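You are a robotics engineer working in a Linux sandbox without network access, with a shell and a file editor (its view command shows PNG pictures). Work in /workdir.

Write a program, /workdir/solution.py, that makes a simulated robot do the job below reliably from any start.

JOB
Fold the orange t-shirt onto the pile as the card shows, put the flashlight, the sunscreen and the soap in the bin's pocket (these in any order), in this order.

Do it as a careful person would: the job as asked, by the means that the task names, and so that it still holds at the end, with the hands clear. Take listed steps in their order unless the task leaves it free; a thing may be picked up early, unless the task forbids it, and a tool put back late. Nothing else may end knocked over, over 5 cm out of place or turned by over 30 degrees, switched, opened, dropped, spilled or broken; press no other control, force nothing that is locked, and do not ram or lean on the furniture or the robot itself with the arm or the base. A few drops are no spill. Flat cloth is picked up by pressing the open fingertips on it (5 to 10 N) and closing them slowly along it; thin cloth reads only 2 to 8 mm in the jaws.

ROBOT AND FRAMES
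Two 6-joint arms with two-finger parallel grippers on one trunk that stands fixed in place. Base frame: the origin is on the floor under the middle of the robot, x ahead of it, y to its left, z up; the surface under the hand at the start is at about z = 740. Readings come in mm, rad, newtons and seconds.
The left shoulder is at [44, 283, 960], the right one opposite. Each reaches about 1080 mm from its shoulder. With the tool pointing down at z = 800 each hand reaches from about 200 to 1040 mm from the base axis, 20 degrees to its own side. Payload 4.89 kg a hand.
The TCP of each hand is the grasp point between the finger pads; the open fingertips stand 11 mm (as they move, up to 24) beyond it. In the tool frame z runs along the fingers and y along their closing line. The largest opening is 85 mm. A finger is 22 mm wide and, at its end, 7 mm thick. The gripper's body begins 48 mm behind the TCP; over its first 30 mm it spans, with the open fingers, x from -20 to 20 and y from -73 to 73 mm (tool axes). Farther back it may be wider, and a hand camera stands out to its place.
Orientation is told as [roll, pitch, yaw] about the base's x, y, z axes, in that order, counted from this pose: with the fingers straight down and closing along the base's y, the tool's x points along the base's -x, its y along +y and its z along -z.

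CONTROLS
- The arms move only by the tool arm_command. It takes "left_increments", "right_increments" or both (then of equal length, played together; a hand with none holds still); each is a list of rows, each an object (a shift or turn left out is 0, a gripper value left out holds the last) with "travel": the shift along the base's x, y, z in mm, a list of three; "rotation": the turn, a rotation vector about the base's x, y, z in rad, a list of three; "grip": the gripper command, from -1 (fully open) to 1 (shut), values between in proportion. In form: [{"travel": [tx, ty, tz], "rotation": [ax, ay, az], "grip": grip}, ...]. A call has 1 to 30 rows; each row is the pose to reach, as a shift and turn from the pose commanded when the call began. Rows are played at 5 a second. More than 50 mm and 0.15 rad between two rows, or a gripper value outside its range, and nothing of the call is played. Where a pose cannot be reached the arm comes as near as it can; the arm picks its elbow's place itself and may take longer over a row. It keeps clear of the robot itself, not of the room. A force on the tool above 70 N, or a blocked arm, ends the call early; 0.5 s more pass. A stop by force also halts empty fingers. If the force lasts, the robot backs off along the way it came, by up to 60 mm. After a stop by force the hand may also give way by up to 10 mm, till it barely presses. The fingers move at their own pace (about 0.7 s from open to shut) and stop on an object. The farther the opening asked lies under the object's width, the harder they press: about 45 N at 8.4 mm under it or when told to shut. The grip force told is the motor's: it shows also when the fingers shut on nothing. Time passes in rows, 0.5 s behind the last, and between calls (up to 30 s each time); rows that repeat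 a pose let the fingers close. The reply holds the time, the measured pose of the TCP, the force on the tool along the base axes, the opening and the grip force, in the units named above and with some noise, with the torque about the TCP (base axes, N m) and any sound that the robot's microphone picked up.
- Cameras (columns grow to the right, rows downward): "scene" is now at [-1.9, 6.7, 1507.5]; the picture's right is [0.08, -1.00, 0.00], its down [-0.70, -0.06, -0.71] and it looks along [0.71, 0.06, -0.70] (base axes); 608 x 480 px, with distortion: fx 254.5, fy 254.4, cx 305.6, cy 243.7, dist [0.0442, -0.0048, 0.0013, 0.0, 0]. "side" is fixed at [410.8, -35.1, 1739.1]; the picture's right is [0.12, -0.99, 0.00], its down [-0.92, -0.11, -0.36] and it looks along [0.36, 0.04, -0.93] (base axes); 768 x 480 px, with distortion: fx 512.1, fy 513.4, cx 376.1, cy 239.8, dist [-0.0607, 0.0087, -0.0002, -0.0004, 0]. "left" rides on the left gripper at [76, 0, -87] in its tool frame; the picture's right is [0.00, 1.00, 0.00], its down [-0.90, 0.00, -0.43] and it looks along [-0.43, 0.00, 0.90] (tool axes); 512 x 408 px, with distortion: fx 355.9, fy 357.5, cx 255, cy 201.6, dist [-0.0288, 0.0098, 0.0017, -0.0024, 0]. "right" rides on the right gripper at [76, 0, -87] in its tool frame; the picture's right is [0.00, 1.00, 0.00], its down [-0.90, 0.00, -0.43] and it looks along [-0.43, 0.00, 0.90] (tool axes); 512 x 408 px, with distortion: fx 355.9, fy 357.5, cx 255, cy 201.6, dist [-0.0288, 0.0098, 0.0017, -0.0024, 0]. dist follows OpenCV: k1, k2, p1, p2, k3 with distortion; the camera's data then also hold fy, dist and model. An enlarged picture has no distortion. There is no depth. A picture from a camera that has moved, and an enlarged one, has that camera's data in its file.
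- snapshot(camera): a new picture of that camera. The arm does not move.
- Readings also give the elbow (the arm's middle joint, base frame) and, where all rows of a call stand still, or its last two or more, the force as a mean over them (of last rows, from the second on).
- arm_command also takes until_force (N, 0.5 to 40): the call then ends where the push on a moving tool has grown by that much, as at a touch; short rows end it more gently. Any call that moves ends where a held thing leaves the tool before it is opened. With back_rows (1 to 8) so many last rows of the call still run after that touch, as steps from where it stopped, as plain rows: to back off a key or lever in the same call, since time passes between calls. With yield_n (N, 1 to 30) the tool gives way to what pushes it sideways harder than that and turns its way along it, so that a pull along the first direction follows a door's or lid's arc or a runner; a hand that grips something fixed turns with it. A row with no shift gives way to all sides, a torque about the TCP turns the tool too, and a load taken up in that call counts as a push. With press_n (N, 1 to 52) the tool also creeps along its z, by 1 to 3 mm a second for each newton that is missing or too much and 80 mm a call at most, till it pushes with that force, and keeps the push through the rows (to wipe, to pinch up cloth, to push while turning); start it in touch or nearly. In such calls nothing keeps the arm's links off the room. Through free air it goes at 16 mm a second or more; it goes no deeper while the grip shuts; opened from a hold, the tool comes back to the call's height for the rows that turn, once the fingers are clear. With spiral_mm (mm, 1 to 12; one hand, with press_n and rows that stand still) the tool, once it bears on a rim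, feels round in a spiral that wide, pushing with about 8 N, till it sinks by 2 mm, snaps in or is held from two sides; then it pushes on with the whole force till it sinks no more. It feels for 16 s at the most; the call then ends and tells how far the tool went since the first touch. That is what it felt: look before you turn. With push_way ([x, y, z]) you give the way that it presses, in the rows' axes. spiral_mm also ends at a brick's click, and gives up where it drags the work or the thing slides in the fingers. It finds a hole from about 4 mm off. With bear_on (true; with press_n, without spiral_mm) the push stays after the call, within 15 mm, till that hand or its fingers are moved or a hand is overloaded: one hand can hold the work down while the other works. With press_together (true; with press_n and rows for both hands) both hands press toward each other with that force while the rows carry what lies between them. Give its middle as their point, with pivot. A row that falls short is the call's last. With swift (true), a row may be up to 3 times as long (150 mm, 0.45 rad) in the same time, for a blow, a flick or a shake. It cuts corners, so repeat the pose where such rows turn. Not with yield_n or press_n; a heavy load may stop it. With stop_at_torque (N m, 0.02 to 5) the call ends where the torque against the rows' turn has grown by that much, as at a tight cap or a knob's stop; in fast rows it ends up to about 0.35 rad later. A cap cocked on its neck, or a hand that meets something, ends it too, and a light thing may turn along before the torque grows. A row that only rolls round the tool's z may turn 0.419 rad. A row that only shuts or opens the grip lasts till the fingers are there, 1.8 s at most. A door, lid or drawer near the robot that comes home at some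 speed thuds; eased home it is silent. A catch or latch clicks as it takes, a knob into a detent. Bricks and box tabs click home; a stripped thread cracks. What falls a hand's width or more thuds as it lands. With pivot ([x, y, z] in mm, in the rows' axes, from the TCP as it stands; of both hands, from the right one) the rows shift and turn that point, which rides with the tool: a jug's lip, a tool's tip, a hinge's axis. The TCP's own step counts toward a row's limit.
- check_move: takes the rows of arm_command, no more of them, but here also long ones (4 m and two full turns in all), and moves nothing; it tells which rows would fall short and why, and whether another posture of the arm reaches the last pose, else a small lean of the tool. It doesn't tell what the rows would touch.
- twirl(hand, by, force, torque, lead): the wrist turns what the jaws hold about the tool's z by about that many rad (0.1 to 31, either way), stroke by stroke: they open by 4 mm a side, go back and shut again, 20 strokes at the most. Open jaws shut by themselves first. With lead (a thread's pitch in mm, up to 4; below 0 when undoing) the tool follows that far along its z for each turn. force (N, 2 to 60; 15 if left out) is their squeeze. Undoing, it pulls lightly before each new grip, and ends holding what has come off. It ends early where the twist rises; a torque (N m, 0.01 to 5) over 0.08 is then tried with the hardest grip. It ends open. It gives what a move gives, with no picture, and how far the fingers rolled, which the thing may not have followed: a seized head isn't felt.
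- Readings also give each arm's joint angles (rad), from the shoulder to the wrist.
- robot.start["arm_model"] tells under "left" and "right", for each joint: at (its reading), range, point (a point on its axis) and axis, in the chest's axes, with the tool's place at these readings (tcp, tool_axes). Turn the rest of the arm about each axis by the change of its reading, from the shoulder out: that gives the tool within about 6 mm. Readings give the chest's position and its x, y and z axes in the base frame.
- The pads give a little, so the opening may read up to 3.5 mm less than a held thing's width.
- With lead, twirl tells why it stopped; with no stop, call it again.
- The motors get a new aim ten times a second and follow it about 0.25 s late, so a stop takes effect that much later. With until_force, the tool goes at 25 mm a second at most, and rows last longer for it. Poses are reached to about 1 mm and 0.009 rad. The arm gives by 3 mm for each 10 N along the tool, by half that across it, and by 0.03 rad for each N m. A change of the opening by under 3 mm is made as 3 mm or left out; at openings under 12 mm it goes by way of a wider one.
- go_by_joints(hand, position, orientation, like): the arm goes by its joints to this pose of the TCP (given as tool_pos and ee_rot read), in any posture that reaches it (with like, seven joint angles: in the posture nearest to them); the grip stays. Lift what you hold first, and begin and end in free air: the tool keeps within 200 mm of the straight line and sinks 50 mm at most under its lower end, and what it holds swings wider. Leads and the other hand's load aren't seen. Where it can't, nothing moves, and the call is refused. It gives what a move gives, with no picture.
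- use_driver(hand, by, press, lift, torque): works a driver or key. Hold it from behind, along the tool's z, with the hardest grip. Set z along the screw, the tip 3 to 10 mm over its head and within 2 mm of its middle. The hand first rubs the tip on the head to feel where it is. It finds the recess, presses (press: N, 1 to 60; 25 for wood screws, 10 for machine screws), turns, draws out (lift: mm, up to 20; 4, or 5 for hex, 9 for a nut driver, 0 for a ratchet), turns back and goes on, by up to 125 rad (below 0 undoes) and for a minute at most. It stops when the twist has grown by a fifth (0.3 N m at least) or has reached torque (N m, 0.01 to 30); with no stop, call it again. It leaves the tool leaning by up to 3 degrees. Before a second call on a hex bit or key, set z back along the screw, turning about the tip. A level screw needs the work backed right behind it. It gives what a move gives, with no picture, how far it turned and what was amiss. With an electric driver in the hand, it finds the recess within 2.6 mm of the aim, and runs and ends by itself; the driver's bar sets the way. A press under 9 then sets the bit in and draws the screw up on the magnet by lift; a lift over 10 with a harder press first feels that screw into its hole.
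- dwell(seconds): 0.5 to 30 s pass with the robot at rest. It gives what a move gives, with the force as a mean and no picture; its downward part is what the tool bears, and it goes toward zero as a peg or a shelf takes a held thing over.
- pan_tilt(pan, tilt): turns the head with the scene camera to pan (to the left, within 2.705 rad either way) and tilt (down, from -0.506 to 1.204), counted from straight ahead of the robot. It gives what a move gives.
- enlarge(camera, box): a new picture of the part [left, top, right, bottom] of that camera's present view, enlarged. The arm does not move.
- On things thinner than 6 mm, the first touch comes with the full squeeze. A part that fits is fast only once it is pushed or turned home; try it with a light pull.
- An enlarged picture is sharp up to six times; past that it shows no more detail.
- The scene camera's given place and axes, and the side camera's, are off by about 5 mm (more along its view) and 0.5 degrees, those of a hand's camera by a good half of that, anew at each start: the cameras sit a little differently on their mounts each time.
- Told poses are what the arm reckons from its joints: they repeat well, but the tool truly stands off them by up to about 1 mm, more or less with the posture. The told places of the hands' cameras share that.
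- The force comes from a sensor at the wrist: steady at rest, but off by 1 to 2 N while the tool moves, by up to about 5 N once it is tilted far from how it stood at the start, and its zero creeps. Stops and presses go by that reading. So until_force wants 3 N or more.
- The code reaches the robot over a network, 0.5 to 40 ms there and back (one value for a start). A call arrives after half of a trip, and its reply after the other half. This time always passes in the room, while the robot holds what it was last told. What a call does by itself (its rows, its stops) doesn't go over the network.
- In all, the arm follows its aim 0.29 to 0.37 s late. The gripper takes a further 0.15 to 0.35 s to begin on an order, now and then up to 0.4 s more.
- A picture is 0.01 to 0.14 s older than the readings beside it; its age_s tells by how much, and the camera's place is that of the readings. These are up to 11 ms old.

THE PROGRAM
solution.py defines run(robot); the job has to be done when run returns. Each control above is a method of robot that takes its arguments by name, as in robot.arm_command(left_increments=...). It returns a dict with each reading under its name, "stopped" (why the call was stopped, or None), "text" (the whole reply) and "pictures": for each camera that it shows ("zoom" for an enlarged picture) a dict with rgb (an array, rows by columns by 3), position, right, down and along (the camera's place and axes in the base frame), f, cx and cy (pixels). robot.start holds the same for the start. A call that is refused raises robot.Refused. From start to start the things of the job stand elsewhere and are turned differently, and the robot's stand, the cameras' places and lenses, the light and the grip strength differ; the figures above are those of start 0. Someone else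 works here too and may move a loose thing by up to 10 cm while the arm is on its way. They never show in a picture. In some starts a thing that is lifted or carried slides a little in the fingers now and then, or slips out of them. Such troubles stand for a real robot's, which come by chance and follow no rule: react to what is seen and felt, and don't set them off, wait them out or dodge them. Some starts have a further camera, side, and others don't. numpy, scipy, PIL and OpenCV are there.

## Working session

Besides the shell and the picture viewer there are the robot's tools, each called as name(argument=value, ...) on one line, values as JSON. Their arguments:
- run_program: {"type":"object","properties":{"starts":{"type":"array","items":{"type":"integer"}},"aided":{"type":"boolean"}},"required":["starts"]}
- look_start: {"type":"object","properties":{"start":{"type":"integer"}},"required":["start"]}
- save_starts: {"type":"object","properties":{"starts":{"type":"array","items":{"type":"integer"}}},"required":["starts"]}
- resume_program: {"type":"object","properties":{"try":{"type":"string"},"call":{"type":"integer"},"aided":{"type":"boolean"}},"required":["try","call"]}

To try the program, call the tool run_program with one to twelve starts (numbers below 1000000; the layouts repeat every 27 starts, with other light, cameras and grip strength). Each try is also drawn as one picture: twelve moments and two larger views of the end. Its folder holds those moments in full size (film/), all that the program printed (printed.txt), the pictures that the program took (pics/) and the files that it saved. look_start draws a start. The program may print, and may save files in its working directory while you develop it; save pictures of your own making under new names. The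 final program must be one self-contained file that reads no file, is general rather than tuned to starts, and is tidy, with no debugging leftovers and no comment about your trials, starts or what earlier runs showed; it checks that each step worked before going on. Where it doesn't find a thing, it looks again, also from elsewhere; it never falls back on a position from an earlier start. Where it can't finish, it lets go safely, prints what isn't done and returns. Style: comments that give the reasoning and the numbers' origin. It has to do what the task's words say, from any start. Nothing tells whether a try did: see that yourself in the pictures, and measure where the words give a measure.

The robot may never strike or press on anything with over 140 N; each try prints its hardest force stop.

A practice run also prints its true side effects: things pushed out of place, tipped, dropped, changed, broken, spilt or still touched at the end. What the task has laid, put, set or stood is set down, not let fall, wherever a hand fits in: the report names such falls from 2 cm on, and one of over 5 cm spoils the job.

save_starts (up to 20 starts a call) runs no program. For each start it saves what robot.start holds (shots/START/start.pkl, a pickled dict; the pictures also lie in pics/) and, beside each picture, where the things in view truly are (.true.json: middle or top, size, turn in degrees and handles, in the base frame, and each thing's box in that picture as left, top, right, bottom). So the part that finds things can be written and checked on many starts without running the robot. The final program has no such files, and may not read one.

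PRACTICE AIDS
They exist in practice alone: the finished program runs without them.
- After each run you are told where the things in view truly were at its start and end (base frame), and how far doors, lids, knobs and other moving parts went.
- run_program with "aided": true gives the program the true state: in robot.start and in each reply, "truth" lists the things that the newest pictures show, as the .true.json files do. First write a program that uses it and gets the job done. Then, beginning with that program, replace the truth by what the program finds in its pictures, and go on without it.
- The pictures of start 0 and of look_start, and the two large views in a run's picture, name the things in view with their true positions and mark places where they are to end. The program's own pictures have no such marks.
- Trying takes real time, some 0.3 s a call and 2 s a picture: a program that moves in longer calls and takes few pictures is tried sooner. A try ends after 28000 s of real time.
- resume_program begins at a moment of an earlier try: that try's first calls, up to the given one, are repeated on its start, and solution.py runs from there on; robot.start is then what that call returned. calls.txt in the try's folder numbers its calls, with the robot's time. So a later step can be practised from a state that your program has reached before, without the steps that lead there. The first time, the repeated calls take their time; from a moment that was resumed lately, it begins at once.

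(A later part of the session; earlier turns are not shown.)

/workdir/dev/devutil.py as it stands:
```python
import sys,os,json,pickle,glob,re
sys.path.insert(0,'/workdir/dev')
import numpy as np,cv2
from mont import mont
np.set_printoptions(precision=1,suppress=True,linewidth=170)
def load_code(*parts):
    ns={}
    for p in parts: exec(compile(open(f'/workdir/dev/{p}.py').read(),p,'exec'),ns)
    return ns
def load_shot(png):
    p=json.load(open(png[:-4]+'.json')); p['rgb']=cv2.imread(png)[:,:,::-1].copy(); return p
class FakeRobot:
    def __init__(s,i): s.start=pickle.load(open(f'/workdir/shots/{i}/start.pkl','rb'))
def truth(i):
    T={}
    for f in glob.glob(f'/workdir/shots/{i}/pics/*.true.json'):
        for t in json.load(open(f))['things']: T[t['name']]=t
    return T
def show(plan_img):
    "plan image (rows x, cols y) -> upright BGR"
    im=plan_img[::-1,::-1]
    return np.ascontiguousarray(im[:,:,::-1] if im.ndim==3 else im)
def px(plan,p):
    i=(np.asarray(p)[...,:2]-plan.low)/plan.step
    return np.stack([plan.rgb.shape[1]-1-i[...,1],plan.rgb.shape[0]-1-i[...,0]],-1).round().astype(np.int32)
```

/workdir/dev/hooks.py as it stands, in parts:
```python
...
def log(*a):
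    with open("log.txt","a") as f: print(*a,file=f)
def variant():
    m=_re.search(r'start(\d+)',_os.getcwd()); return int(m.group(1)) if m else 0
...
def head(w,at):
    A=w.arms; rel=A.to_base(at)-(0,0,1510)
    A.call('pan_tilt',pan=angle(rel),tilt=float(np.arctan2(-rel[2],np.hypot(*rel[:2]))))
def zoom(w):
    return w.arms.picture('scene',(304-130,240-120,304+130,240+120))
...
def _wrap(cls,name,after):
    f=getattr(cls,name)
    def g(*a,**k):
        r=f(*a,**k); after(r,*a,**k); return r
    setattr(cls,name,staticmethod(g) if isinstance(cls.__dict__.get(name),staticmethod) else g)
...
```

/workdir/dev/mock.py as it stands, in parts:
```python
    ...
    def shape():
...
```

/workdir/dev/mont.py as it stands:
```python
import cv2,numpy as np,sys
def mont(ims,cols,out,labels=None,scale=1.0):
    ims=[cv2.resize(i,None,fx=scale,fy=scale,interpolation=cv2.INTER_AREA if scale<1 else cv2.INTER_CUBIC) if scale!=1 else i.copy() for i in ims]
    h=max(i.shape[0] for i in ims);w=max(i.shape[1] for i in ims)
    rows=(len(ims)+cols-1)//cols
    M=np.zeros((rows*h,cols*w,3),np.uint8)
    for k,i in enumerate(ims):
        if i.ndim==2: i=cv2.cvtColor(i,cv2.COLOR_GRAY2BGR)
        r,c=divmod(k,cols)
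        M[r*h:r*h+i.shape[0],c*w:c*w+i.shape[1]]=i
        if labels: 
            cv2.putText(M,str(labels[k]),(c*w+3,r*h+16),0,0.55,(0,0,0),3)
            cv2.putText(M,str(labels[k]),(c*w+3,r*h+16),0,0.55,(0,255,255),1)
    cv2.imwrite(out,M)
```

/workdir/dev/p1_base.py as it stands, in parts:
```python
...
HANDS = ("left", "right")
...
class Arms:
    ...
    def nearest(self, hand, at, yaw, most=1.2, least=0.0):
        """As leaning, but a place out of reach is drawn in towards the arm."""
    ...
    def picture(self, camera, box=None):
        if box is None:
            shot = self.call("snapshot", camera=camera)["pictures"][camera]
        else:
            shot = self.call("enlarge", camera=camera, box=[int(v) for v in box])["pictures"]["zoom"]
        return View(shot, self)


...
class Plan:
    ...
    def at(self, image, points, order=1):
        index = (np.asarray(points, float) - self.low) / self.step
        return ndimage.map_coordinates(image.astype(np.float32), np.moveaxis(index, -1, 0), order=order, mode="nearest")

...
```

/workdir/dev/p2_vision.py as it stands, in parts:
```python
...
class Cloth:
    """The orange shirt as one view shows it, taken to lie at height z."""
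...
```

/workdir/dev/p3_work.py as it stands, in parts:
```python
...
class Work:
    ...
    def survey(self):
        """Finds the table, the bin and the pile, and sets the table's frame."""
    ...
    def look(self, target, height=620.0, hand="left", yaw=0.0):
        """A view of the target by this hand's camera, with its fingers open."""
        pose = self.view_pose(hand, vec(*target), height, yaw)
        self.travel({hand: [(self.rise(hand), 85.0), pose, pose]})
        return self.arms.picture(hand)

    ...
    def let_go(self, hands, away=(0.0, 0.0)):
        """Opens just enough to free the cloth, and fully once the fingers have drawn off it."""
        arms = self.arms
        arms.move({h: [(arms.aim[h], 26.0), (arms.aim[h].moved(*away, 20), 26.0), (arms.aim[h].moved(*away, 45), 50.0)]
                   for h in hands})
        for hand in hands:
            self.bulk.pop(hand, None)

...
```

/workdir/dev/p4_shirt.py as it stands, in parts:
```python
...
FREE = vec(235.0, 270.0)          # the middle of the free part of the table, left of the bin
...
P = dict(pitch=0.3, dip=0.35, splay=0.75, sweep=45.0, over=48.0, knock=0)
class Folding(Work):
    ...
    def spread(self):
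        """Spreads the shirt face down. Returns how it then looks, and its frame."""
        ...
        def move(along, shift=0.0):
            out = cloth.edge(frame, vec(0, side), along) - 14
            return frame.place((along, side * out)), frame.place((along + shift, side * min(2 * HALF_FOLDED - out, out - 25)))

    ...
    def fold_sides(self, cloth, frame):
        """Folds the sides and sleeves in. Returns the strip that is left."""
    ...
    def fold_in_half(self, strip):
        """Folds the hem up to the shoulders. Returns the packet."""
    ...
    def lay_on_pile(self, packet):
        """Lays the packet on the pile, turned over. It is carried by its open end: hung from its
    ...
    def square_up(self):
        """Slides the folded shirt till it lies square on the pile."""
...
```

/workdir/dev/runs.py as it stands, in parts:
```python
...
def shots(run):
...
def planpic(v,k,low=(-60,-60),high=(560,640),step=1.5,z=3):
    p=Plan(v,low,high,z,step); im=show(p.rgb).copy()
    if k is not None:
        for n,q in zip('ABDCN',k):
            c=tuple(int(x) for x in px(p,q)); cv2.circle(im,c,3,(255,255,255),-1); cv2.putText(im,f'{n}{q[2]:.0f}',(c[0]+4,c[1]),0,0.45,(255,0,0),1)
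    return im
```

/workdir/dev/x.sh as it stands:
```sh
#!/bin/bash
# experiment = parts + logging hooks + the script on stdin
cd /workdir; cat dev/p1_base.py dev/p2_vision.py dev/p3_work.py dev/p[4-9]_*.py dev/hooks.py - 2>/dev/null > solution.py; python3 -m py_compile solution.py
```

```bash
cd /workdir; cat > dev/e9.py <<'EOF'
VAR={0:dict(),1:dict(sweep=25.0),2:dict(sweep=60.0),3:dict(dip=0.15),
     4:dict(),5:dict(over=42.0),7:dict(sweep=25.0,dip=0.15),8:dict(pitch=0.45),
     9:dict(sweep=60.0),13:dict(),14:dict(over=54.0),17:dict(dip=0.5)}
def _peek(r,w,*a,**k):
    A=w.arms; at=np.mean([A.aim[h].at for h in HANDS],0); head(w,at+(40,0,-20)); zoom(w)
_wrap(Folding,'bite',_peek)
_le=Folding.lay_end
def _lay_end(w,*a):
    w.arms.picture('left'); w.arms.picture('right'); _le(w,*a)
Folding.lay_end=_lay_end
def stereo(w):
    for yaw in (-0.9,0.5):
        w.look(w.pile.middle,260,'left',yaw)
def main(robot):
    P.update(VAR.get(variant(),{})); log(P)
    w=Folding(robot); w.survey()
    for k in range(2):
        try:
            cloth,frame=w.spread(); break
        except Trouble as e:
            log('TROUBLE',e)
            if w.bulk:
                A=w.arms
                A.move({h:[A.nearest(h,(*np.clip(A.aim[h].at[:2],(150,100),(350,450)),60),A.aim[h].yaw)] for h in w.bulk})
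                w.let_go(list(w.bulk))
    else: return
    try:
        w.lay_on_pile(w.fold_in_half(w.fold_sides(cloth,frame))); w.square_up(); stereo(w)
    except Trouble as e:
        log('TROUBLE',e); w.let_go(list(w.bulk)) if w.bulk else 0; w.look(FREE)
EOF
dev/x.sh < dev/e9.py
```

```text
(no output)
```

run_program(starts=[0,1,2,3,4,5,7,8,9,13,14,17], aided=true)

```text
start 0: the program ran to its end; ended at 220 s after 116 calls; force stops 0; side effects: none; picture: runs/017_start0/film.png
truly, at the start (base frame, mm): orange t-shirt middle [921.0, 360.0, 766.0], its own corners (two of the hem, then the upper outer ends) [[939.0, 356.0, 741.0], [899.0, 409.0, 741.0], [873.0, 443.0, 745.0], [995.0, 295.0, 741.0]], the middle of its top edge [908.0, 475.0, 741.0], 24% lying open; flashlight middle [763.0, -334.0, 755.0], turned -36.0 degrees; bin's pocket top [674.0, 46.0, 744.0], turned 170.0 degrees; sunscreen middle [883.0, -295.0, 787.0], turned -111.0 degrees; soap middle [758.0, -204.0, 754.0], turned -84.0 degrees
truly, at the end (base frame, mm): orange t-shirt middle [833.0, 15.0, 804.0], its own corners (two of the hem, then the upper outer ends) [[964.0, 22.0, 814.0], [924.0, -30.0, 794.0], [837.0, 56.0, 794.0], [796.0, 75.0, 837.0]], the middle of its top edge [893.0, 17.0, 794.0], 26% lying open; flashlight middle [763.0, -334.0, 755.0], turned -36.0 degrees; bin's pocket top [674.0, 48.0, 744.0], turned 170.0 degrees; sunscreen middle [883.0, -295.0, 787.0], turned -111.0 degrees; soap middle [758.0, -204.0, 754.0], turned -84.0 degrees; folded green t-shirt middle [852.0, 25.0, 775.0], turned -101.0 degrees; folded green t-shirt middle [851.0, 24.0, 754.0], turned -104.0 degrees; camp bin middle [820.0, 22.0, 758.0], turned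 -100.0 degrees; folding card middle [1167.0, 80.0, 873.0], turned -87.0 degrees

start 1: the program ran to its end; ended at 89 s after 44 calls; force stops 0; side effects: none; picture: runs/017_start1/film.png
truly, at the start (base frame, mm): orange t-shirt middle [932.0, 203.0, 766.0], its own corners (two of the hem, then the upper outer ends) [[947.0, 192.0, 741.0], [929.0, 256.0, 741.0], [917.0, 296.0, 745.0], [977.0, 115.0, 741.0]], the middle of its top edge [961.0, 314.0, 741.0], 23% lying open; flashlight middle [922.0, -415.0, 755.0], turned 94.0 degrees; bin's pocket top [701.0, -131.0, 744.0], turned -177.0 degrees; sunscreen middle [907.0, -311.0, 787.0], turned -160.0 degrees; soap middle [736.0, -391.0, 754.0], turned -66.0 degrees; camp bin middle [849.0, -123.0, 758.0], turned -87.0 degrees; folded green t-shirt middle [902.0, -123.0, 775.0], turned -86.0 degrees; folded green t-shirt middle [903.0, -117.0, 754.0], turned -88.0 degrees
truly, at the end (base frame, mm): orange t-shirt middle [860.0, 271.0, 748.0], its own corners (two of the hem, then the upper outer ends) [[635.0, 164.0, 750.0], [634.0, 386.0, 745.0], [914.0, 447.0, 741.0], [974.0, 203.0, 759.0]], the middle of its top edge [1066.0, 270.0, 742.0], 72% lying open; flashlight middle [922.0, -415.0, 755.0], turned 94.0 degrees; bin's pocket top [701.0, -131.0, 744.0], turned -177.0 degrees; sunscreen middle [907.0, -311.0, 787.0], turned -160.0 degrees; soap middle [736.0, -391.0, 754.0], turned -66.0 degrees

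start 2: the program ran to its end; ended at 216 s after 112 calls; force stops 0; side effects: none; picture: runs/017_start2/film.png
truly, at the start (base frame, mm): orange t-shirt middle [939.0, 279.0, 766.0], its own corners (two of the hem, then the upper outer ends) [[957.0, 277.0, 741.0], [912.0, 326.0, 741.0], [883.0, 356.0, 745.0], [1018.0, 221.0, 741.0]], the middle of its top edge [914.0, 392.0, 741.0], 24% lying open; flashlight middle [948.0, -303.0, 755.0], turned 61.0 degrees; bin's pocket top [724.0, -33.0, 744.0], turned 168.0 degrees; sunscreen middle [867.0, -358.0, 787.0], turned 44.0 degrees; soap middle [736.0, -376.0, 754.0], turned -57.0 degrees
truly, at the end (base frame, mm): orange t-shirt middle [904.0, -71.0, 797.0], its own corners (two of the hem, then the upper outer ends) [[1027.0, -87.0, 782.0], [1023.0, -120.0, 777.0], [913.0, -77.0, 790.0], [917.0, -58.0, 810.0]], the middle of its top edge [984.0, -101.0, 796.0], 27% lying open; flashlight middle [948.0, -303.0, 755.0], turned 61.0 degrees; bin's pocket top [724.0, -32.0, 744.0], turned 168.0 degrees; sunscreen middle [867.0, -358.0, 787.0], turned 44.0 degrees; soap middle [736.0, -376.0, 754.0], turned -57.0 degrees; folded green t-shirt middle [892.0, -66.0, 775.0], turned -102.0 degrees; folded green t-shirt middle [891.0, -68.0, 754.0], turned -104.0 degrees; camp bin middle [869.0, -63.0, 758.0], turned -102.0 degrees; folding card middle [1219.0, -39.0, 873.0], turned -93.0 degrees

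start 3: the program ran to its end; ended at 213 s after 117 calls; force stops 0; side effects: none; picture: runs/017_start3/film.png
truly, at the start (base frame, mm): orange t-shirt middle [866.0, 328.0, 766.0], its own corners (two of the hem, then the upper outer ends) [[885.0, 325.0, 741.0], [840.0, 374.0, 741.0], [812.0, 405.0, 745.0], [946.0, 269.0, 741.0]], the middle of its top edge [843.0, 440.0, 741.0], 24% lying open; flashlight middle [803.0, -352.0, 755.0], turned -154.0 degrees; bin's pocket top [758.0, -52.0, 744.0], turned -174.0 degrees; sunscreen middle [719.0, -332.0, 787.0], turned 68.0 degrees; soap middle [850.0, -259.0, 754.0], turned 90.0 degrees
truly, at the end (base frame, mm): orange t-shirt middle [929.0, -33.0, 797.0], its own corners (two of the hem, then the upper outer ends) [[1057.0, -8.0, 800.0], [1055.0, -29.0, 781.0], [917.0, 16.0, 795.0], [898.0, -27.0, 797.0]], the middle of its top edge [1015.0, -16.0, 804.0], 26% lying open; flashlight middle [803.0, -352.0, 755.0], turned -154.0 degrees; bin's pocket top [754.0, -52.0, 744.0], turned -174.0 degrees; sunscreen middle [719.0, -332.0, 787.0], turned 68.0 degrees; soap middle [850.0, -259.0, 754.0], turned 90.0 degrees; folded green t-shirt middle [925.0, -36.0, 775.0], turned -83.0 degrees; folded green t-shirt middle [926.0, -29.0, 754.0], turned -85.0 degrees; camp bin middle [901.0, -36.0, 758.0], turned -84.0 degrees; folding card middle [1231.0, -40.0, 873.0], turned -90.0 degrees

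start 4: the program ran to its end; ended at 139 s after 72 calls; force stops 0; side effects: none; picture: runs/017_start4/film.png
truly, at the start (base frame, mm): orange t-shirt middle [914.0, 257.0, 766.0], its own corners (two of the hem, then the upper outer ends) [[931.0, 249.0, 741.0], [902.0, 309.0, 741.0], [883.0, 347.0, 745.0], [974.0, 179.0, 741.0]], the middle of its top edge [923.0, 372.0, 741.0], 24% lying open; flashlight middle [942.0, -351.0, 755.0], turned 13.0 degrees; bin's pocket top [646.0, -109.0, 744.0], turned 179.0 degrees; sunscreen middle [734.0, -287.0, 787.0], turned -159.0 degrees; soap middle [717.0, -439.0, 754.0], turned 118.0 degrees
truly, at the end (base frame, mm): orange t-shirt middle [727.0, 150.0, 743.0], its own corners (two of the hem, then the upper outer ends) [[546.0, 136.0, 680.0], [546.0, 175.0, 680.0], [815.0, 134.0, 770.0], [843.0, 84.0, 750.0]], the middle of its top edge [917.0, 165.0, 742.0], 41% lying open; flashlight middle [942.0, -351.0, 755.0], turned 13.0 degrees; bin's pocket top [646.0, -109.0, 744.0], turned 179.0 degrees; sunscreen middle [734.0, -287.0, 787.0], turned -159.0 degrees; soap middle [717.0, -439.0, 754.0], turned 118.0 degrees

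start 5: the program ran to its end; ended at 134 s after 66 calls; force stops 0; side effects: none; picture: runs/017_start5/film.png
truly, at the start (base frame, mm): orange t-shirt middle [874.0, 290.0, 766.0], its own corners (two of the hem, then the upper outer ends) [[893.0, 289.0, 741.0], [843.0, 334.0, 741.0], [811.0, 362.0, 745.0], [959.0, 240.0, 741.0]], the middle of its top edge [839.0, 400.0, 741.0], 24% lying open; flashlight middle [634.0, -335.0, 755.0], turned -159.0 degrees; bin's pocket top [691.0, -151.0, 744.0], turned -176.0 degrees; sunscreen middle [819.0, -326.0, 787.0], turned 97.0 degrees; soap middle [738.0, -379.0, 754.0], turned 107.0 degrees
truly, at the end (base frame, mm): orange t-shirt middle [759.0, 137.0, 747.0], its own corners (two of the hem, then the upper outer ends) [[540.0, 126.0, 725.0], [539.0, 151.0, 735.0], [862.0, 101.0, 776.0], [831.0, 139.0, 751.0]], the middle of its top edge [961.0, 138.0, 742.0], 46% lying open; flashlight middle [634.0, -335.0, 755.0], turned -159.0 degrees; bin's pocket top [691.0, -151.0, 744.0], turned -176.0 degrees; sunscreen middle [819.0, -326.0, 787.0], turned 97.0 degrees; soap middle [738.0, -379.0, 754.0], turned 107.0 degrees

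start 7: the program ran to its end; ended at 152 s after 70 calls; force stops 0; side effects: none; picture: runs/017_start7/film.png
truly, at the start (base frame, mm): orange t-shirt middle [930.0, 312.0, 766.0], its own corners (two of the hem, then the upper outer ends) [[947.0, 304.0, 741.0], [918.0, 364.0, 741.0], [899.0, 402.0, 745.0], [990.0, 234.0, 741.0]], the middle of its top edge [938.0, 427.0, 741.0], 24% lying open; flashlight middle [897.0, -264.0, 755.0], turned 71.0 degrees; bin's pocket top [725.0, 51.0, 744.0], turned 172.0 degrees; sunscreen middle [938.0, -358.0, 787.0], turned -134.0 degrees; soap middle [778.0, -239.0, 754.0], turned 99.0 degrees
truly, at the end (base frame, mm): orange t-shirt middle [802.0, 321.0, 748.0], its own corners (two of the hem, then the upper outer ends) [[595.0, 327.0, 715.0], [628.0, 335.0, 757.0], [900.0, 316.0, 782.0], [922.0, 244.0, 755.0]], the middle of its top edge [993.0, 325.0, 742.0], 45% lying open; flashlight middle [897.0, -264.0, 755.0], turned 71.0 degrees; bin's pocket top [725.0, 51.0, 744.0], turned 172.0 degrees; sunscreen middle [938.0, -358.0, 787.0], turned -134.0 degrees; soap middle [778.0, -239.0, 754.0], turned 99.0 degrees

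start 8: the program ran to its end; ended at 142 s after 75 calls; force stops 0; side effects: none; picture: runs/017_start8/film.png
truly, at the start (base frame, mm): orange t-shirt middle [885.0, 403.0, 766.0], its own corners (two of the hem, then the upper outer ends) [[904.0, 402.0, 741.0], [855.0, 447.0, 741.0], [823.0, 476.0, 745.0], [969.0, 352.0, 741.0]], the middle of its top edge [852.0, 513.0, 741.0], 24% lying open; flashlight middle [946.0, -243.0, 755.0], turned -180.0 degrees; bin's pocket top [679.0, -4.0, 744.0], turned -167.0 degrees; sunscreen middle [626.0, -225.0, 787.0], turned -163.0 degrees; soap middle [750.0, -221.0, 754.0], turned 92.0 degrees
truly, at the end (base frame, mm): orange t-shirt middle [727.0, 334.0, 743.0], its own corners (two of the hem, then the upper outer ends) [[547.0, 318.0, 681.0], [540.0, 345.0, 731.0], [822.0, 312.0, 773.0], [842.0, 260.0, 752.0]], the middle of its top edge [921.0, 349.0, 742.0], 45% lying open; flashlight middle [946.0, -243.0, 755.0], turned -180.0 degrees; bin's pocket top [679.0, -4.0, 744.0], turned -167.0 degrees; sunscreen middle [626.0, -225.0, 787.0], turned -163.0 degrees; soap middle [750.0, -221.0, 754.0], turned 92.0 degrees

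start 9: the program ran to its end; ended at 141 s after 71 calls; force stops 0; side effects: none; picture: runs/017_start9/film.png
truly, at the start (base frame, mm): orange t-shirt middle [812.0, 377.0, 766.0], its own corners (two of the hem, then the upper outer ends) [[831.0, 379.0, 741.0], [776.0, 417.0, 741.0], [741.0, 440.0, 745.0], [903.0, 338.0, 741.0]], the middle of its top edge [764.0, 482.0, 741.0], 24% lying open; flashlight middle [846.0, -229.0, 755.0], turned 100.0 degrees; bin's pocket top [670.0, -20.0, 744.0], turned -171.0 degrees; sunscreen middle [658.0, -257.0, 787.0], turned 42.0 degrees; soap middle [713.0, -342.0, 754.0], turned 109.0 degrees
truly, at the end (base frame, mm): orange t-shirt middle [744.0, 287.0, 746.0], its own corners (two of the hem, then the upper outer ends) [[543.0, 280.0, 704.0], [525.0, 307.0, 722.0], [826.0, 247.0, 779.0], [871.0, 260.0, 754.0]], the middle of its top edge [938.0, 305.0, 742.0], 45% lying open; flashlight middle [846.0, -229.0, 755.0], turned 100.0 degrees; bin's pocket top [670.0, -20.0, 744.0], turned -171.0 degrees; sunscreen middle [658.0, -257.0, 787.0], turned 42.0 degrees; soap middle [713.0, -342.0, 754.0], turned 109.0 degrees

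start 13: the program ran to its end; ended at 232 s after 118 calls; force stops 0; side effects: none; picture: runs/017_start13/film.png
truly, at the start (base frame, mm): orange t-shirt middle [912.0, 389.0, 766.0], its own corners (two of the hem, then the upper outer ends) [[929.0, 382.0, 741.0], [898.0, 441.0, 741.0], [877.0, 478.0, 745.0], [975.0, 313.0, 741.0]], the middle of its top edge [916.0, 504.0, 741.0], 24% lying open; flashlight middle [872.0, -213.0, 755.0], turned -107.0 degrees; bin's pocket top [662.0, 42.0, 744.0], turned -172.0 degrees; sunscreen middle [642.0, -298.0, 787.0], turned -52.0 degrees; soap middle [693.0, -187.0, 754.0], turned 94.0 degrees; camp bin middle [808.0, 62.0, 758.0], turned -82.0 degrees
truly, at the end (base frame, mm): orange t-shirt middle [831.0, 72.0, 799.0], its own corners (two of the hem, then the upper outer ends) [[938.0, 105.0, 799.0], [929.0, 48.0, 802.0], [839.0, 116.0, 793.0], [854.0, 80.0, 799.0]], the middle of its top edge [924.0, 75.0, 791.0], 28% lying open; flashlight middle [872.0, -213.0, 755.0], turned -107.0 degrees; bin's pocket top [662.0, 43.0, 744.0], turned -172.0 degrees; sunscreen middle [642.0, -298.0, 787.0], turned -52.0 degrees; soap middle [693.0, -187.0, 754.0], turned 94.0 degrees; folded green t-shirt middle [834.0, 60.0, 775.0], turned -76.0 degrees; folded green t-shirt middle [833.0, 69.0, 754.0], turned -78.0 degrees; camp bin middle [808.0, 62.0, 758.0], turned -82.0 degrees; folding card middle [1152.0, 203.0, 873.0], turned -88.0 degrees

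start 14: the program ran to its end; ended at 176 s after 88 calls; force stops 0; side effects: none; picture: runs/017_start14/film.png
truly, at the start (base frame, mm): orange t-shirt middle [872.0, 489.0, 766.0], its own corners (two of the hem, then the upper outer ends) [[890.0, 482.0, 741.0], [857.0, 541.0, 741.0], [836.0, 577.0, 745.0], [936.0, 414.0, 741.0]], the middle of its top edge [875.0, 604.0, 741.0], 24% lying open; flashlight middle [890.0, -156.0, 755.0], turned -85.0 degrees; bin's pocket top [672.0, 139.0, 744.0], turned 167.0 degrees; sunscreen middle [761.0, -177.0, 787.0], turned -80.0 degrees; soap middle [659.0, -124.0, 754.0], turned -62.0 degrees
truly, at the end (base frame, mm): orange t-shirt middle [824.0, 414.0, 749.0], its own corners (two of the hem, then the upper outer ends) [[614.0, 266.0, 759.0], [635.0, 394.0, 746.0], [946.0, 423.0, 753.0], [926.0, 402.0, 751.0]], the middle of its top edge [1002.0, 467.0, 742.0], 55% lying open; flashlight middle [890.0, -156.0, 755.0], turned -85.0 degrees; bin's pocket top [672.0, 139.0, 744.0], turned 167.0 degrees; sunscreen middle [761.0, -177.0, 787.0], turned -80.0 degrees; soap middle [659.0, -124.0, 754.0], turned -62.0 degrees

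start 17: the program ran to its end; ended at 245 s after 121 calls; force stops 0; side effects: none; picture: runs/017_start17/film.png
truly, at the start (base frame, mm): orange t-shirt middle [813.0, 389.0, 766.0], its own corners (two of the hem, then the upper outer ends) [[832.0, 386.0, 741.0], [786.0, 435.0, 741.0], [756.0, 465.0, 745.0], [894.0, 332.0, 741.0]], the middle of its top edge [787.0, 501.0, 741.0], 24% lying open; flashlight middle [887.0, -221.0, 755.0], turned -5.0 degrees; bin's pocket top [675.0, 78.0, 744.0], turned -178.0 degrees; sunscreen middle [715.0, -335.0, 787.0], turned 34.0 degrees; soap middle [718.0, -214.0, 754.0], turned 179.0 degrees; camp bin middle [823.0, 83.0, 758.0], turned -88.0 degrees; folded green t-shirt middle [876.0, 81.0, 775.0], turned -87.0 degrees
truly, at the end (base frame, mm): orange t-shirt middle [846.0, 92.0, 801.0], its own corners (two of the hem, then the upper outer ends) [[959.0, 116.0, 803.0], [940.0, 58.0, 791.0], [826.0, 130.0, 800.0], [807.0, 121.0, 799.0]], the middle of its top edge [904.0, 55.0, 807.0], 28% lying open; flashlight middle [887.0, -221.0, 755.0], turned -5.0 degrees; bin's pocket top [674.0, 92.0, 744.0], turned -178.0 degrees; sunscreen middle [715.0, -335.0, 787.0], turned 34.0 degrees; soap middle [718.0, -214.0, 754.0], turned 179.0 degrees; folded green t-shirt middle [849.0, 97.0, 775.0], turned -93.0 degrees; folded green t-shirt middle [847.0, 97.0, 754.0], turned -96.0 degrees; camp bin middle [822.0, 97.0, 758.0], turned -88.0 degrees; folding card middle [1145.0, 125.0, 873.0], turned -90.0 degrees
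```

```bash
cd /workdir; for s in 0 1 2 3 4 5 7 8 9 13 14 17; do echo == $s; grep -E "TROUBLE|Error|TEXT|STOP [^t]|folding" runs/017_start$s/log.txt runs/017_start$s/printed.txt -h | cut -c1-250; grep -A400 'overhang' runs/017_start$s/log.txt | grep '  box' | tr '\n' ';' | cut -c1-600; echo; done; cat dev/fin2.py dev/fin3.py dev/runs.py dev/zooms.py dev/fin.py
```

```text
== 0
[75] arm_ lay_end<_lay_end<fold_in_half real=1234 t=147.9 L[307. 209.  27.] y1.7 l0.79 F[ 1.2  2.  -1.8] w26.5 R[318.  85.  35.] y-1.6 l0.98 F[ 5.2  1.9 -3.7] w26.0 STOP stopped in row 5 (right hand): the arm was blocked (forearm on something outside
  box [177.5 129.1] 0.036 [437.1 184.3];  box [208.7 143.9] 0.117 [223.3 194.8];  box [ 291.2 -174.8] -0.148 [222.5 178.2];  box [ 60.9 141.7] -0.067 [221.6 197.7];  box [ 315.1 -191.2] -0.142 [231.6 192.1];  box [ 291.5 -176.8] -0.207 [230.6 194.5];  box [ 291.7 -176.2] -0.204 [231.4 193.6];

== 1
[41] arm_ travel<travel<slide real=830 t=84.6 L[349. 213.  55.] y0.0 l0.30 F[ 0.1 -0.3 -0.5] w85.2 R[ 80. 179.  61.] y0.0 l0.00 F[-0.5 -0.2  0. ] w85.2 TEXT right : row 2 (row 2: the arm would meet the other arm; short by 12.0 mm and 0.0 rad)
[42] arm_ touch<slide<fold_sides real=831 t=86.2 R[ 81. 180.  40.] y0.0 l0.00 F[-1.  -0.1 -0.3] w85.2 TEXT right : row 1 (row 1: the arm would meet the other arm; short by 21.0 mm and 0.0 rad)
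TROUBLE the fingers met nothing

== 2
[71] arm_ lay_end<_lay_end<fold_in_half real=1173 t=138.7 L[307. 211.  25.] y1.8 l0.78 F[ 1.2  0.3 -0.4] w25.5 R[320.  87.  35.] y-1.6 l0.99 F[ 1.   0.2 -2.9] w26.4 STOP stopped in row 5 (right hand): the arm was blocked (forearm on something outside
  box [173. 133.] 0.0 [422. 174.];  box [219.7 144.4] 0.081 [207.  175.8];  box [ 285.5 -179.3] -0.18 [221.6 175.1];  box [ 57.4 138. ] -0.077 [209.5 178.7];  box [ 338.7 -194.6] -0.161 [209.1 185.9];  box [ 297.1 -179.8] -0.119 [198.3 182.6];  box [ 296.2 -180. ] -0.122 [202.8 182.4];

== 3
  box [181.3 131.1] 0.014 [435.  174.9];  box [213.3 146.6] 0.049 [226.7 177.2];  box [ 323.6 -148.3] 0.136 [227.1 179.5];  box [ 74. 142.] -0.028 [228.5 176.9];  box [ 58. 132.] 0.0 [224. 176.];  box [ 371.2 -143.4] 0.147 [219.8 180.6];  box [ 334.1 -146.8] 0.151 [222.6 179.5];  box [ 332.9 -147.7] 0.153 [225.3 180.6];

== 4
TROUBLE the shirt will not slide to the table's edge
  box [177. 128.] 0.0 [422. 172.];  box [171.8 129.8] -0.011 [407.2 172.7];  box [165. 130.] 0.0 [390. 172.];

== 5
TROUBLE the right hand has no hold of the shirt
  box [180. 131.] 0.0 [440. 166.];

== 7
TROUBLE the right hand has no hold of the shirt
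  box [171.7 127.5] 0.011 [422.  177.8];

== 8
TROUBLE the shirt will not slide to the table's edge
  box [180.1 127. ] -0.021 [417.6 177.2];  box [169.9 127.9] -0.019 [406.1 178.4];  box [165.6 128.9] -0.007 [388.  180.3];

== 9
TROUBLE the left hand has no hold of the shirt
  box [176. 129.] 0.0 [424. 174.];  box [167. 131.] 0.0 [422. 174.];

== 13
  box [177.2 130.1] -0.013 [428.2 176.7];  box [191.1 152.8] 0.061 [215.2 193. ];  box [ 276.5 -144.8] 0.151 [220.8 177.3];  box [ 61.3 140.8] -0.228 [213.9 190.4];  box [ 49.8 131. ] -0.039 [211.1 191. ];  box [ 304.8 -133.1] 0.026 [214.7 198.3];  box [ 283.5 -142.3] 0.197 [217.7 198.9];  box [ 275.5 -143.8] 0.165 [218.7 198.6];

== 14
TROUBLE the sides will not stay in

== 17
  box [179.9 131.8] 0.013 [429.6 177.1];  box [171.8 131.7] 0.014 [421.8 177.2];  box [192.7 151.2] 0.062 [221.7 192. ];  box [ 287.9 -120.5] 0.064 [219.4 176.4];  box [ 63. 145.] 0.0 [226. 194.];  box [ 320.1 -121.4] 0.197 [211.4 202. ];  box [ 286. -120.] -0.0 [212. 200.];  box [ 287.9 -120.3] 0.013 [210.4 200.2];

import sys
from runs import *
def stage(run,starts,who,which=-1,cols=5,half=150,step=1.0,z=8):
    ims=[];lab=[]
    for s in starts:
        S=[x for x in shots(f'/workdir/runs/{run}_start{s}') if who in x[0]['who']]
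        if not S: continue
        m,v,k=S[which]
        c=Cloth(v,z).points.mean(0)
        h=np.broadcast_to(half,2)
        ims.append(planpic(v,k,c-h,c+h,step,z)); lab.append(f"{s} n{m['n']}")
    mont(ims,cols,'/workdir/view/a.png',lab,1.0)
if __name__=='__main__': stage(sys.argv[1],*[eval(a) for a in sys.argv[2:]])
import sys
from runs import *
def stages(run,starts,specs,cols=10,half=(250,125),step=1.6,z=5):
    ims=[];lab=[]
    for who,which in specs:
      for s in starts:
        S=[x for x in shots(f'/workdir/runs/{run}_start{s}') if who in x[0]['who']]
        if not S: continue
        m,v,k=S[which]
        c=Cloth(v,z).points.mean(0)
        h=np.broadcast_to(half,2)
        ims.append(planpic(v,k,c-h,c+h,step,z)); lab.append(f"{s} n{m['n']} z{[t['top_z']-740 for t in m['truth'] if 'top_z' in t and 'orange' in t['name']]}")
    mont(ims,cols,'/workdir/view/a.png',lab,1.0)
if __name__=='__main__': stages(sys.argv[1],*[eval(a) for a in sys.argv[2:]])
from devutil import *
ns=load_code('p1_base','p2_vision'); globals().update(ns)
class FA:
    def __init__(s,m): s.origin=np.array(m['origin']); s.turn=turn3(m['yaw'])
    def from_base(s,p): return s.turn.T@(np.asarray(p,float)-s.origin)
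def shots(run):
    "list of (meta, View, keys) for the pictures of a run"
    metas=[json.loads(l) for l in open(run+'/meta.jsonl')]
    files=[f for f in sorted(glob.glob(run+'/pics/*.png')) if not os.path.basename(f).startswith('000')]
    out=[]
    for m,f in zip(metas,files):
        fa=FA(m); v=View(load_shot(f),fa); v.file=f; v.fa=fa
        t=[t for t in m['truth'] if t['name']=='orange t-shirt']
        k=np.array([fa.from_base(p) for p in t[0]['own_corners']+[t[0]['neck']]]) if t else None
        out.append((m,v,k))
    return out
def planpic(v,k,low=(-60,-60),high=(560,640),step=1.5,z=3):
    p=Plan(v,low,high,z,step); im=show(p.rgb).copy()
    if k is not None:
        for n,q in zip('ABDCN',k):
            c=tuple(int(x) for x in px(p,q)); cv2.circle(im,c,3,(255,255,255),-1); cv2.putText(im,f'{n}{q[2]:.0f}',(c[0]+4,c[1]),0,0.45,(255,0,0),1)
    return im
import sys,glob,cv2
from mont import mont
def zooms(run,cols=3,scale=1.0,first=1,pat='zoom'):
    fs=sorted(glob.glob(f'/workdir/runs/{run}/pics/*{pat}.png'))[first:]
    mont([cv2.resize(cv2.imread(f),(512,410)) for f in fs],cols,'/workdir/view/a.png',[f[-12:-4] for f in fs],scale)
if __name__=='__main__': zooms(sys.argv[1],*[eval(a) for a in sys.argv[2:]])
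import sys
from runs import *
def fin(run,starts,idx=-1,cols=4):
    ims=[];lab=[]
    for s in starts:
        S=shots(f'/workdir/runs/{run}_start{s}')
        m,v,k=S[idx]
        im=v.rgb[:,:,::-1].copy()
        ims.append(im[20:330,60:450]); lab.append(f"{s} n{m['n']}")
    mont(ims,cols,'/workdir/view/a.png',lab,1.0)
if __name__=='__main__': fin(sys.argv[1],*[eval(a) for a in sys.argv[2:]])
```

```bash
cd /workdir/dev; python3 - <<'EOF'
from runs import *
ims=[];lab=[]
for s in (0,2,3,13,17):
    S=shots(f'/workdir/runs/017_start{s}')
    for m,v,k in S[-3:]:
        ims.append(v.rgb[:,:,::-1].copy()); lab.append(f"{s} n{m['n']} top{[t['top_z']-740 for t in m['truth'] if 'top_z' in t and 'orange' in t['name']]}")
mont(ims,3,'/workdir/view/a.png',lab,0.85)
EOF
```

```text
(no output)
```

View /workdir/view/a.png

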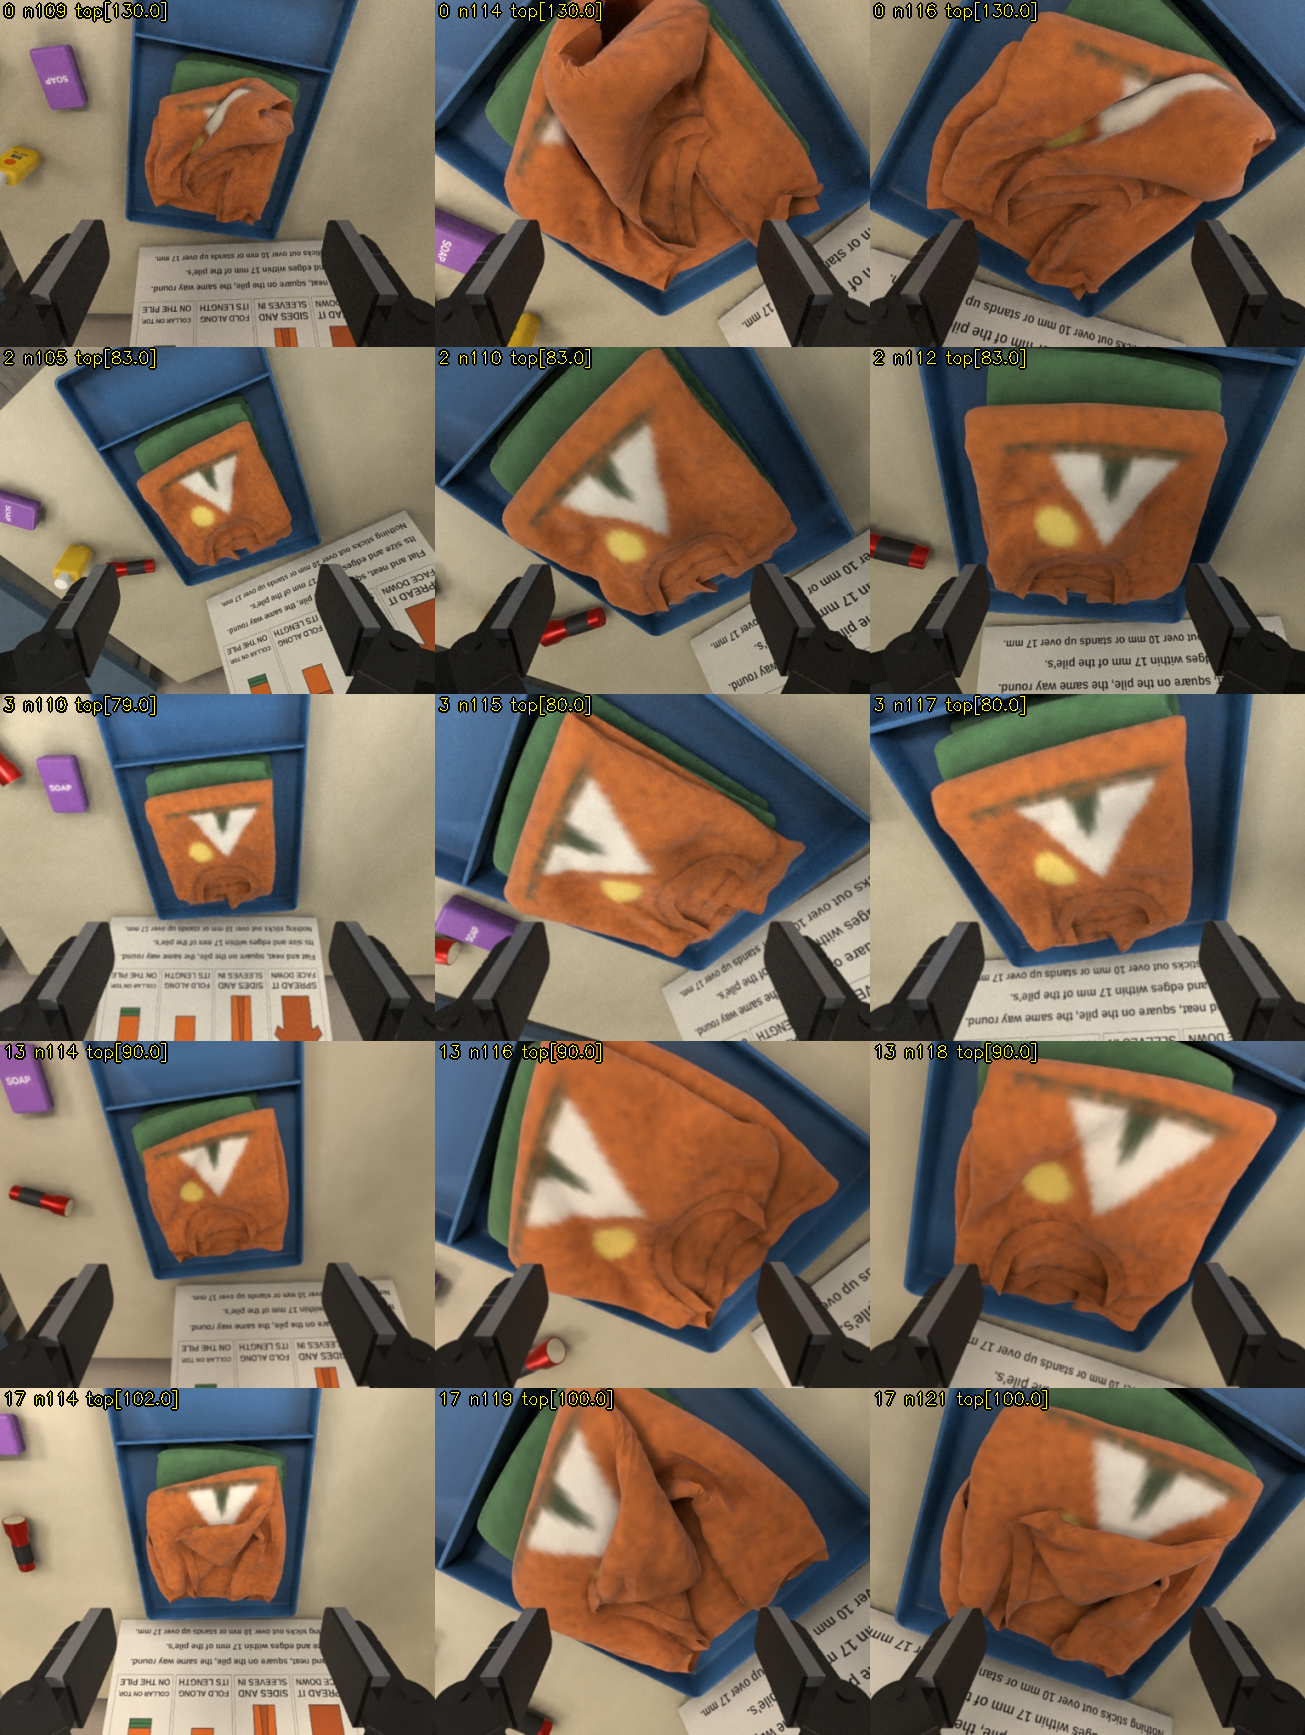

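```bash
cd /workdir/dev; python3 - <<'EOF'
from runs import *
ims=[];lab=[]
for s in (0,2,3,13,17):
    S=shots(f'/workdir/runs/017_start{s}')
    for i,(m,v,k) in enumerate(S):
        if m['cam']=='zoom':
            j=[q for q in range(i) if 'overhang' in S[q][0]['who']][-1]
            m2,v2,k2=S[j]
            ims.append(planpic(v2,k2,(-90,10),(150,250),0.75,5)); lab.append(f"{s} n{m2['n']}")
            im=v.rgb[:,:,::-1]; H,W=im.shape[:2]
            ims.append(cv2.resize(im[H//5:H*4//5,W//5:W*4//5].copy(),(320,320))); lab.append(f"{s} n{m['n']} {[round(x,1) for x in m['open'].values()]}")
mont(ims,4,'/workdir/view/a.png',lab,1.0)
EOF
```

```text
(no output)
```

View /workdir/view/a.png

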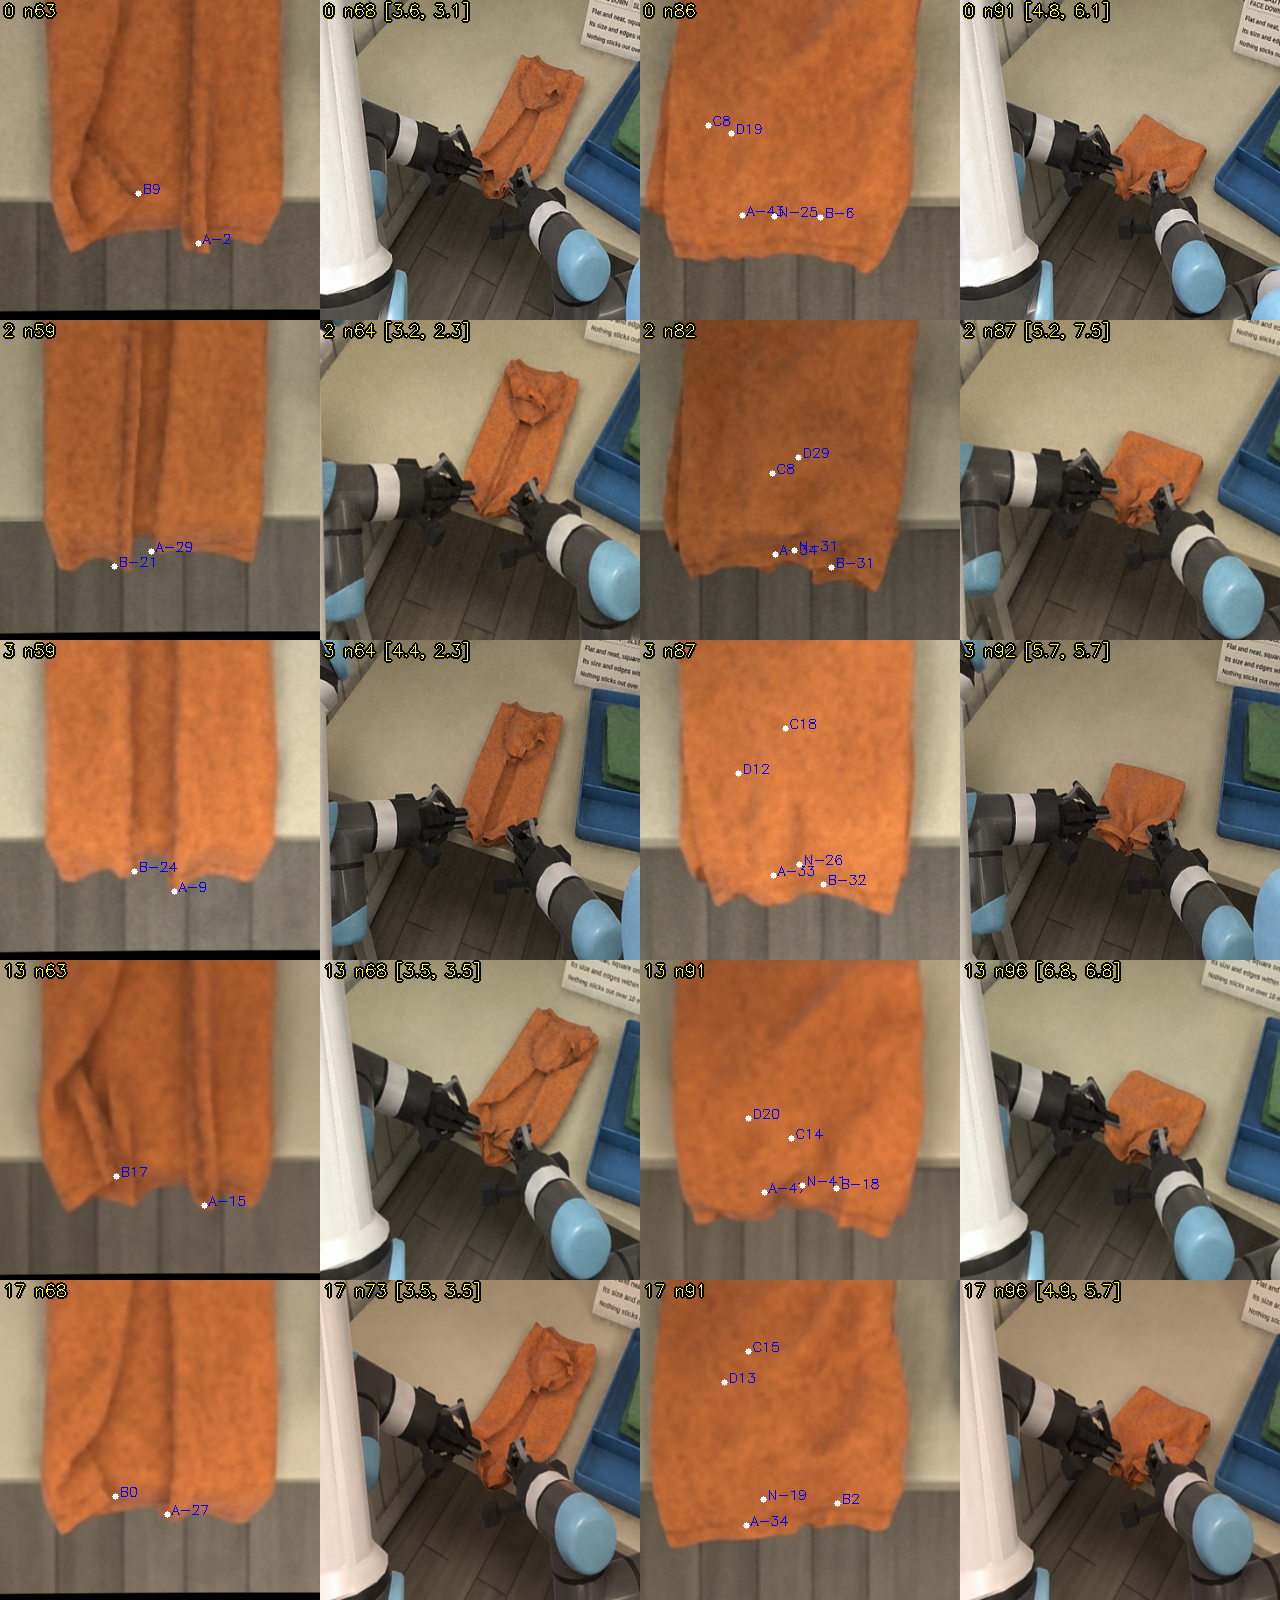

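```bash
cd /workdir/dev; python3 - <<'EOF'
from runs import *
ims=[];lab=[]
for run,ss in (('014',(0,1,2,5,7,8,9,13,14,17)),('017',(0,2,3,13,17))):
  for s in ss:
    S=[x for x in shots(f'/workdir/runs/{run}_start{s}') if 'look' in x[0]['who'] and x[0]['who'][x[0]['who'].index('look')+1]=='fold_in_half']
    if not S: print(run,s,'none'); continue
    m,v,k=S[-1]
    c=Cloth(v,8).points.mean(0)
    ims.append(planpic(v,k,c-140,c+140,1.0,8)); lab.append(f"{run} {s} n{m['n']}")
mont(ims,5,'/workdir/view/a.png',lab,1.0)
EOF
sed -n '/def fold_in_half/,/def collar_end/p' old/v14/p4_shirt.py
```

```text
    def fold_in_half(self, strip):
        """Folds the hem up to the shoulders. Returns the packet."""
        arms = self.arms
        # The right hand does not reach the collar, so the strip is slid next to the bin, and then
        # drawn back by its hem as far as is needed.
        def within_reach(y, x):
            poses = self.edge_pair((x, y + 20, 20), np.pi / 2, HOLD)
            return poses and max(np.linalg.norm(pose.lean) for pose in poses.values()) < 0.75

        y, pull = min(((y, pull) for y in range(115, 160, 10) for pull in range(40, 201, 20)
                       if within_reach(y, LENGTH - 20 - pull)), key=lambda c: c[1] - 2 * c[0], default=(115, 200))
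        self.slide(strip.place((-10, 0)), vec(strip.size[0] / 2 + 8, y), strip.yaw, -strip.yaw)
        cloth = Cloth(self.look((FREE[0], y)), 4)
        strip = Box.around(cloth.outline)
        ends = [strip.place((14 - cloth.edge(strip, vec(-1, 0), u, 12), u)) for u in (-HOLD / 2, HOLD / 2)]
        hem, line = np.mean(ends, 0), angle(ends[1] - ends[0])
        poses = self.edge_pair((*hem, 0), line, HOLD, level=True)
        if poses is None:
            raise Trouble("the hands cannot get at the hem")
        ahead = heading(strip.yaw)
        self.pinch(poses, 32.0, ahead, deeper=2.2)

        def at(place, z, lean=0.0, turn=0.0):
            poses = self.edge_pair((*place, z), line + turn, HOLD, lean * ahead)
            if poses is None:
                raise Trouble("the arms cannot carry the hem there")
            return poses

        # Drawn back 40 mm above the table, the cloth sags and follows 12 mm farther than the hands.
        start, reach = hem + (12 - pull) * ahead, strip.size[0] - 52
        rising = [at(start + (s * reach - 12) * ahead, z, 0.6 * s) for s, z in arc(reach, 20.0)[1:4]]
        self.carry([at(hem - 25 * ahead, 30), at(start, 40), *rising], 200)

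        # Any slack at one hand has turned the strip on the way. With the hem upright, both hand
        # cameras see where the collar has come to lie.
        frame = Box(start + reach / 2 * ahead, strip.yaw, (0, 0))
        top = frame.place(np.mean([self.collar_end(arms.picture(h), frame) for h in HANDS], 0))
        turn = wrap(angle(top - start) - strip.yaw)
        goal = top - 38 * heading(strip.yaw + turn)
        falling = [at(frame.middle + (2 * s - 1) * (goal - frame.middle), z, 0.3 - 1.2 * (s - 0.5), turn)
                   for s, z in arc(reach, 20.0)[4:]]
        self.carry(falling, 200)
        self.let_go(HANDS, 8 * ahead)
        packet = Box.around(Cloth(self.look(goal - 80 * ahead, 450), 8).outline, strip.yaw + turn)
        if np.any(np.abs(packet.size - PILE) > 40):
            raise Trouble("the folded shirt measures %s" % packet.size.round())
        return packet

    @staticmethod
    def collar_end(view, frame):
```

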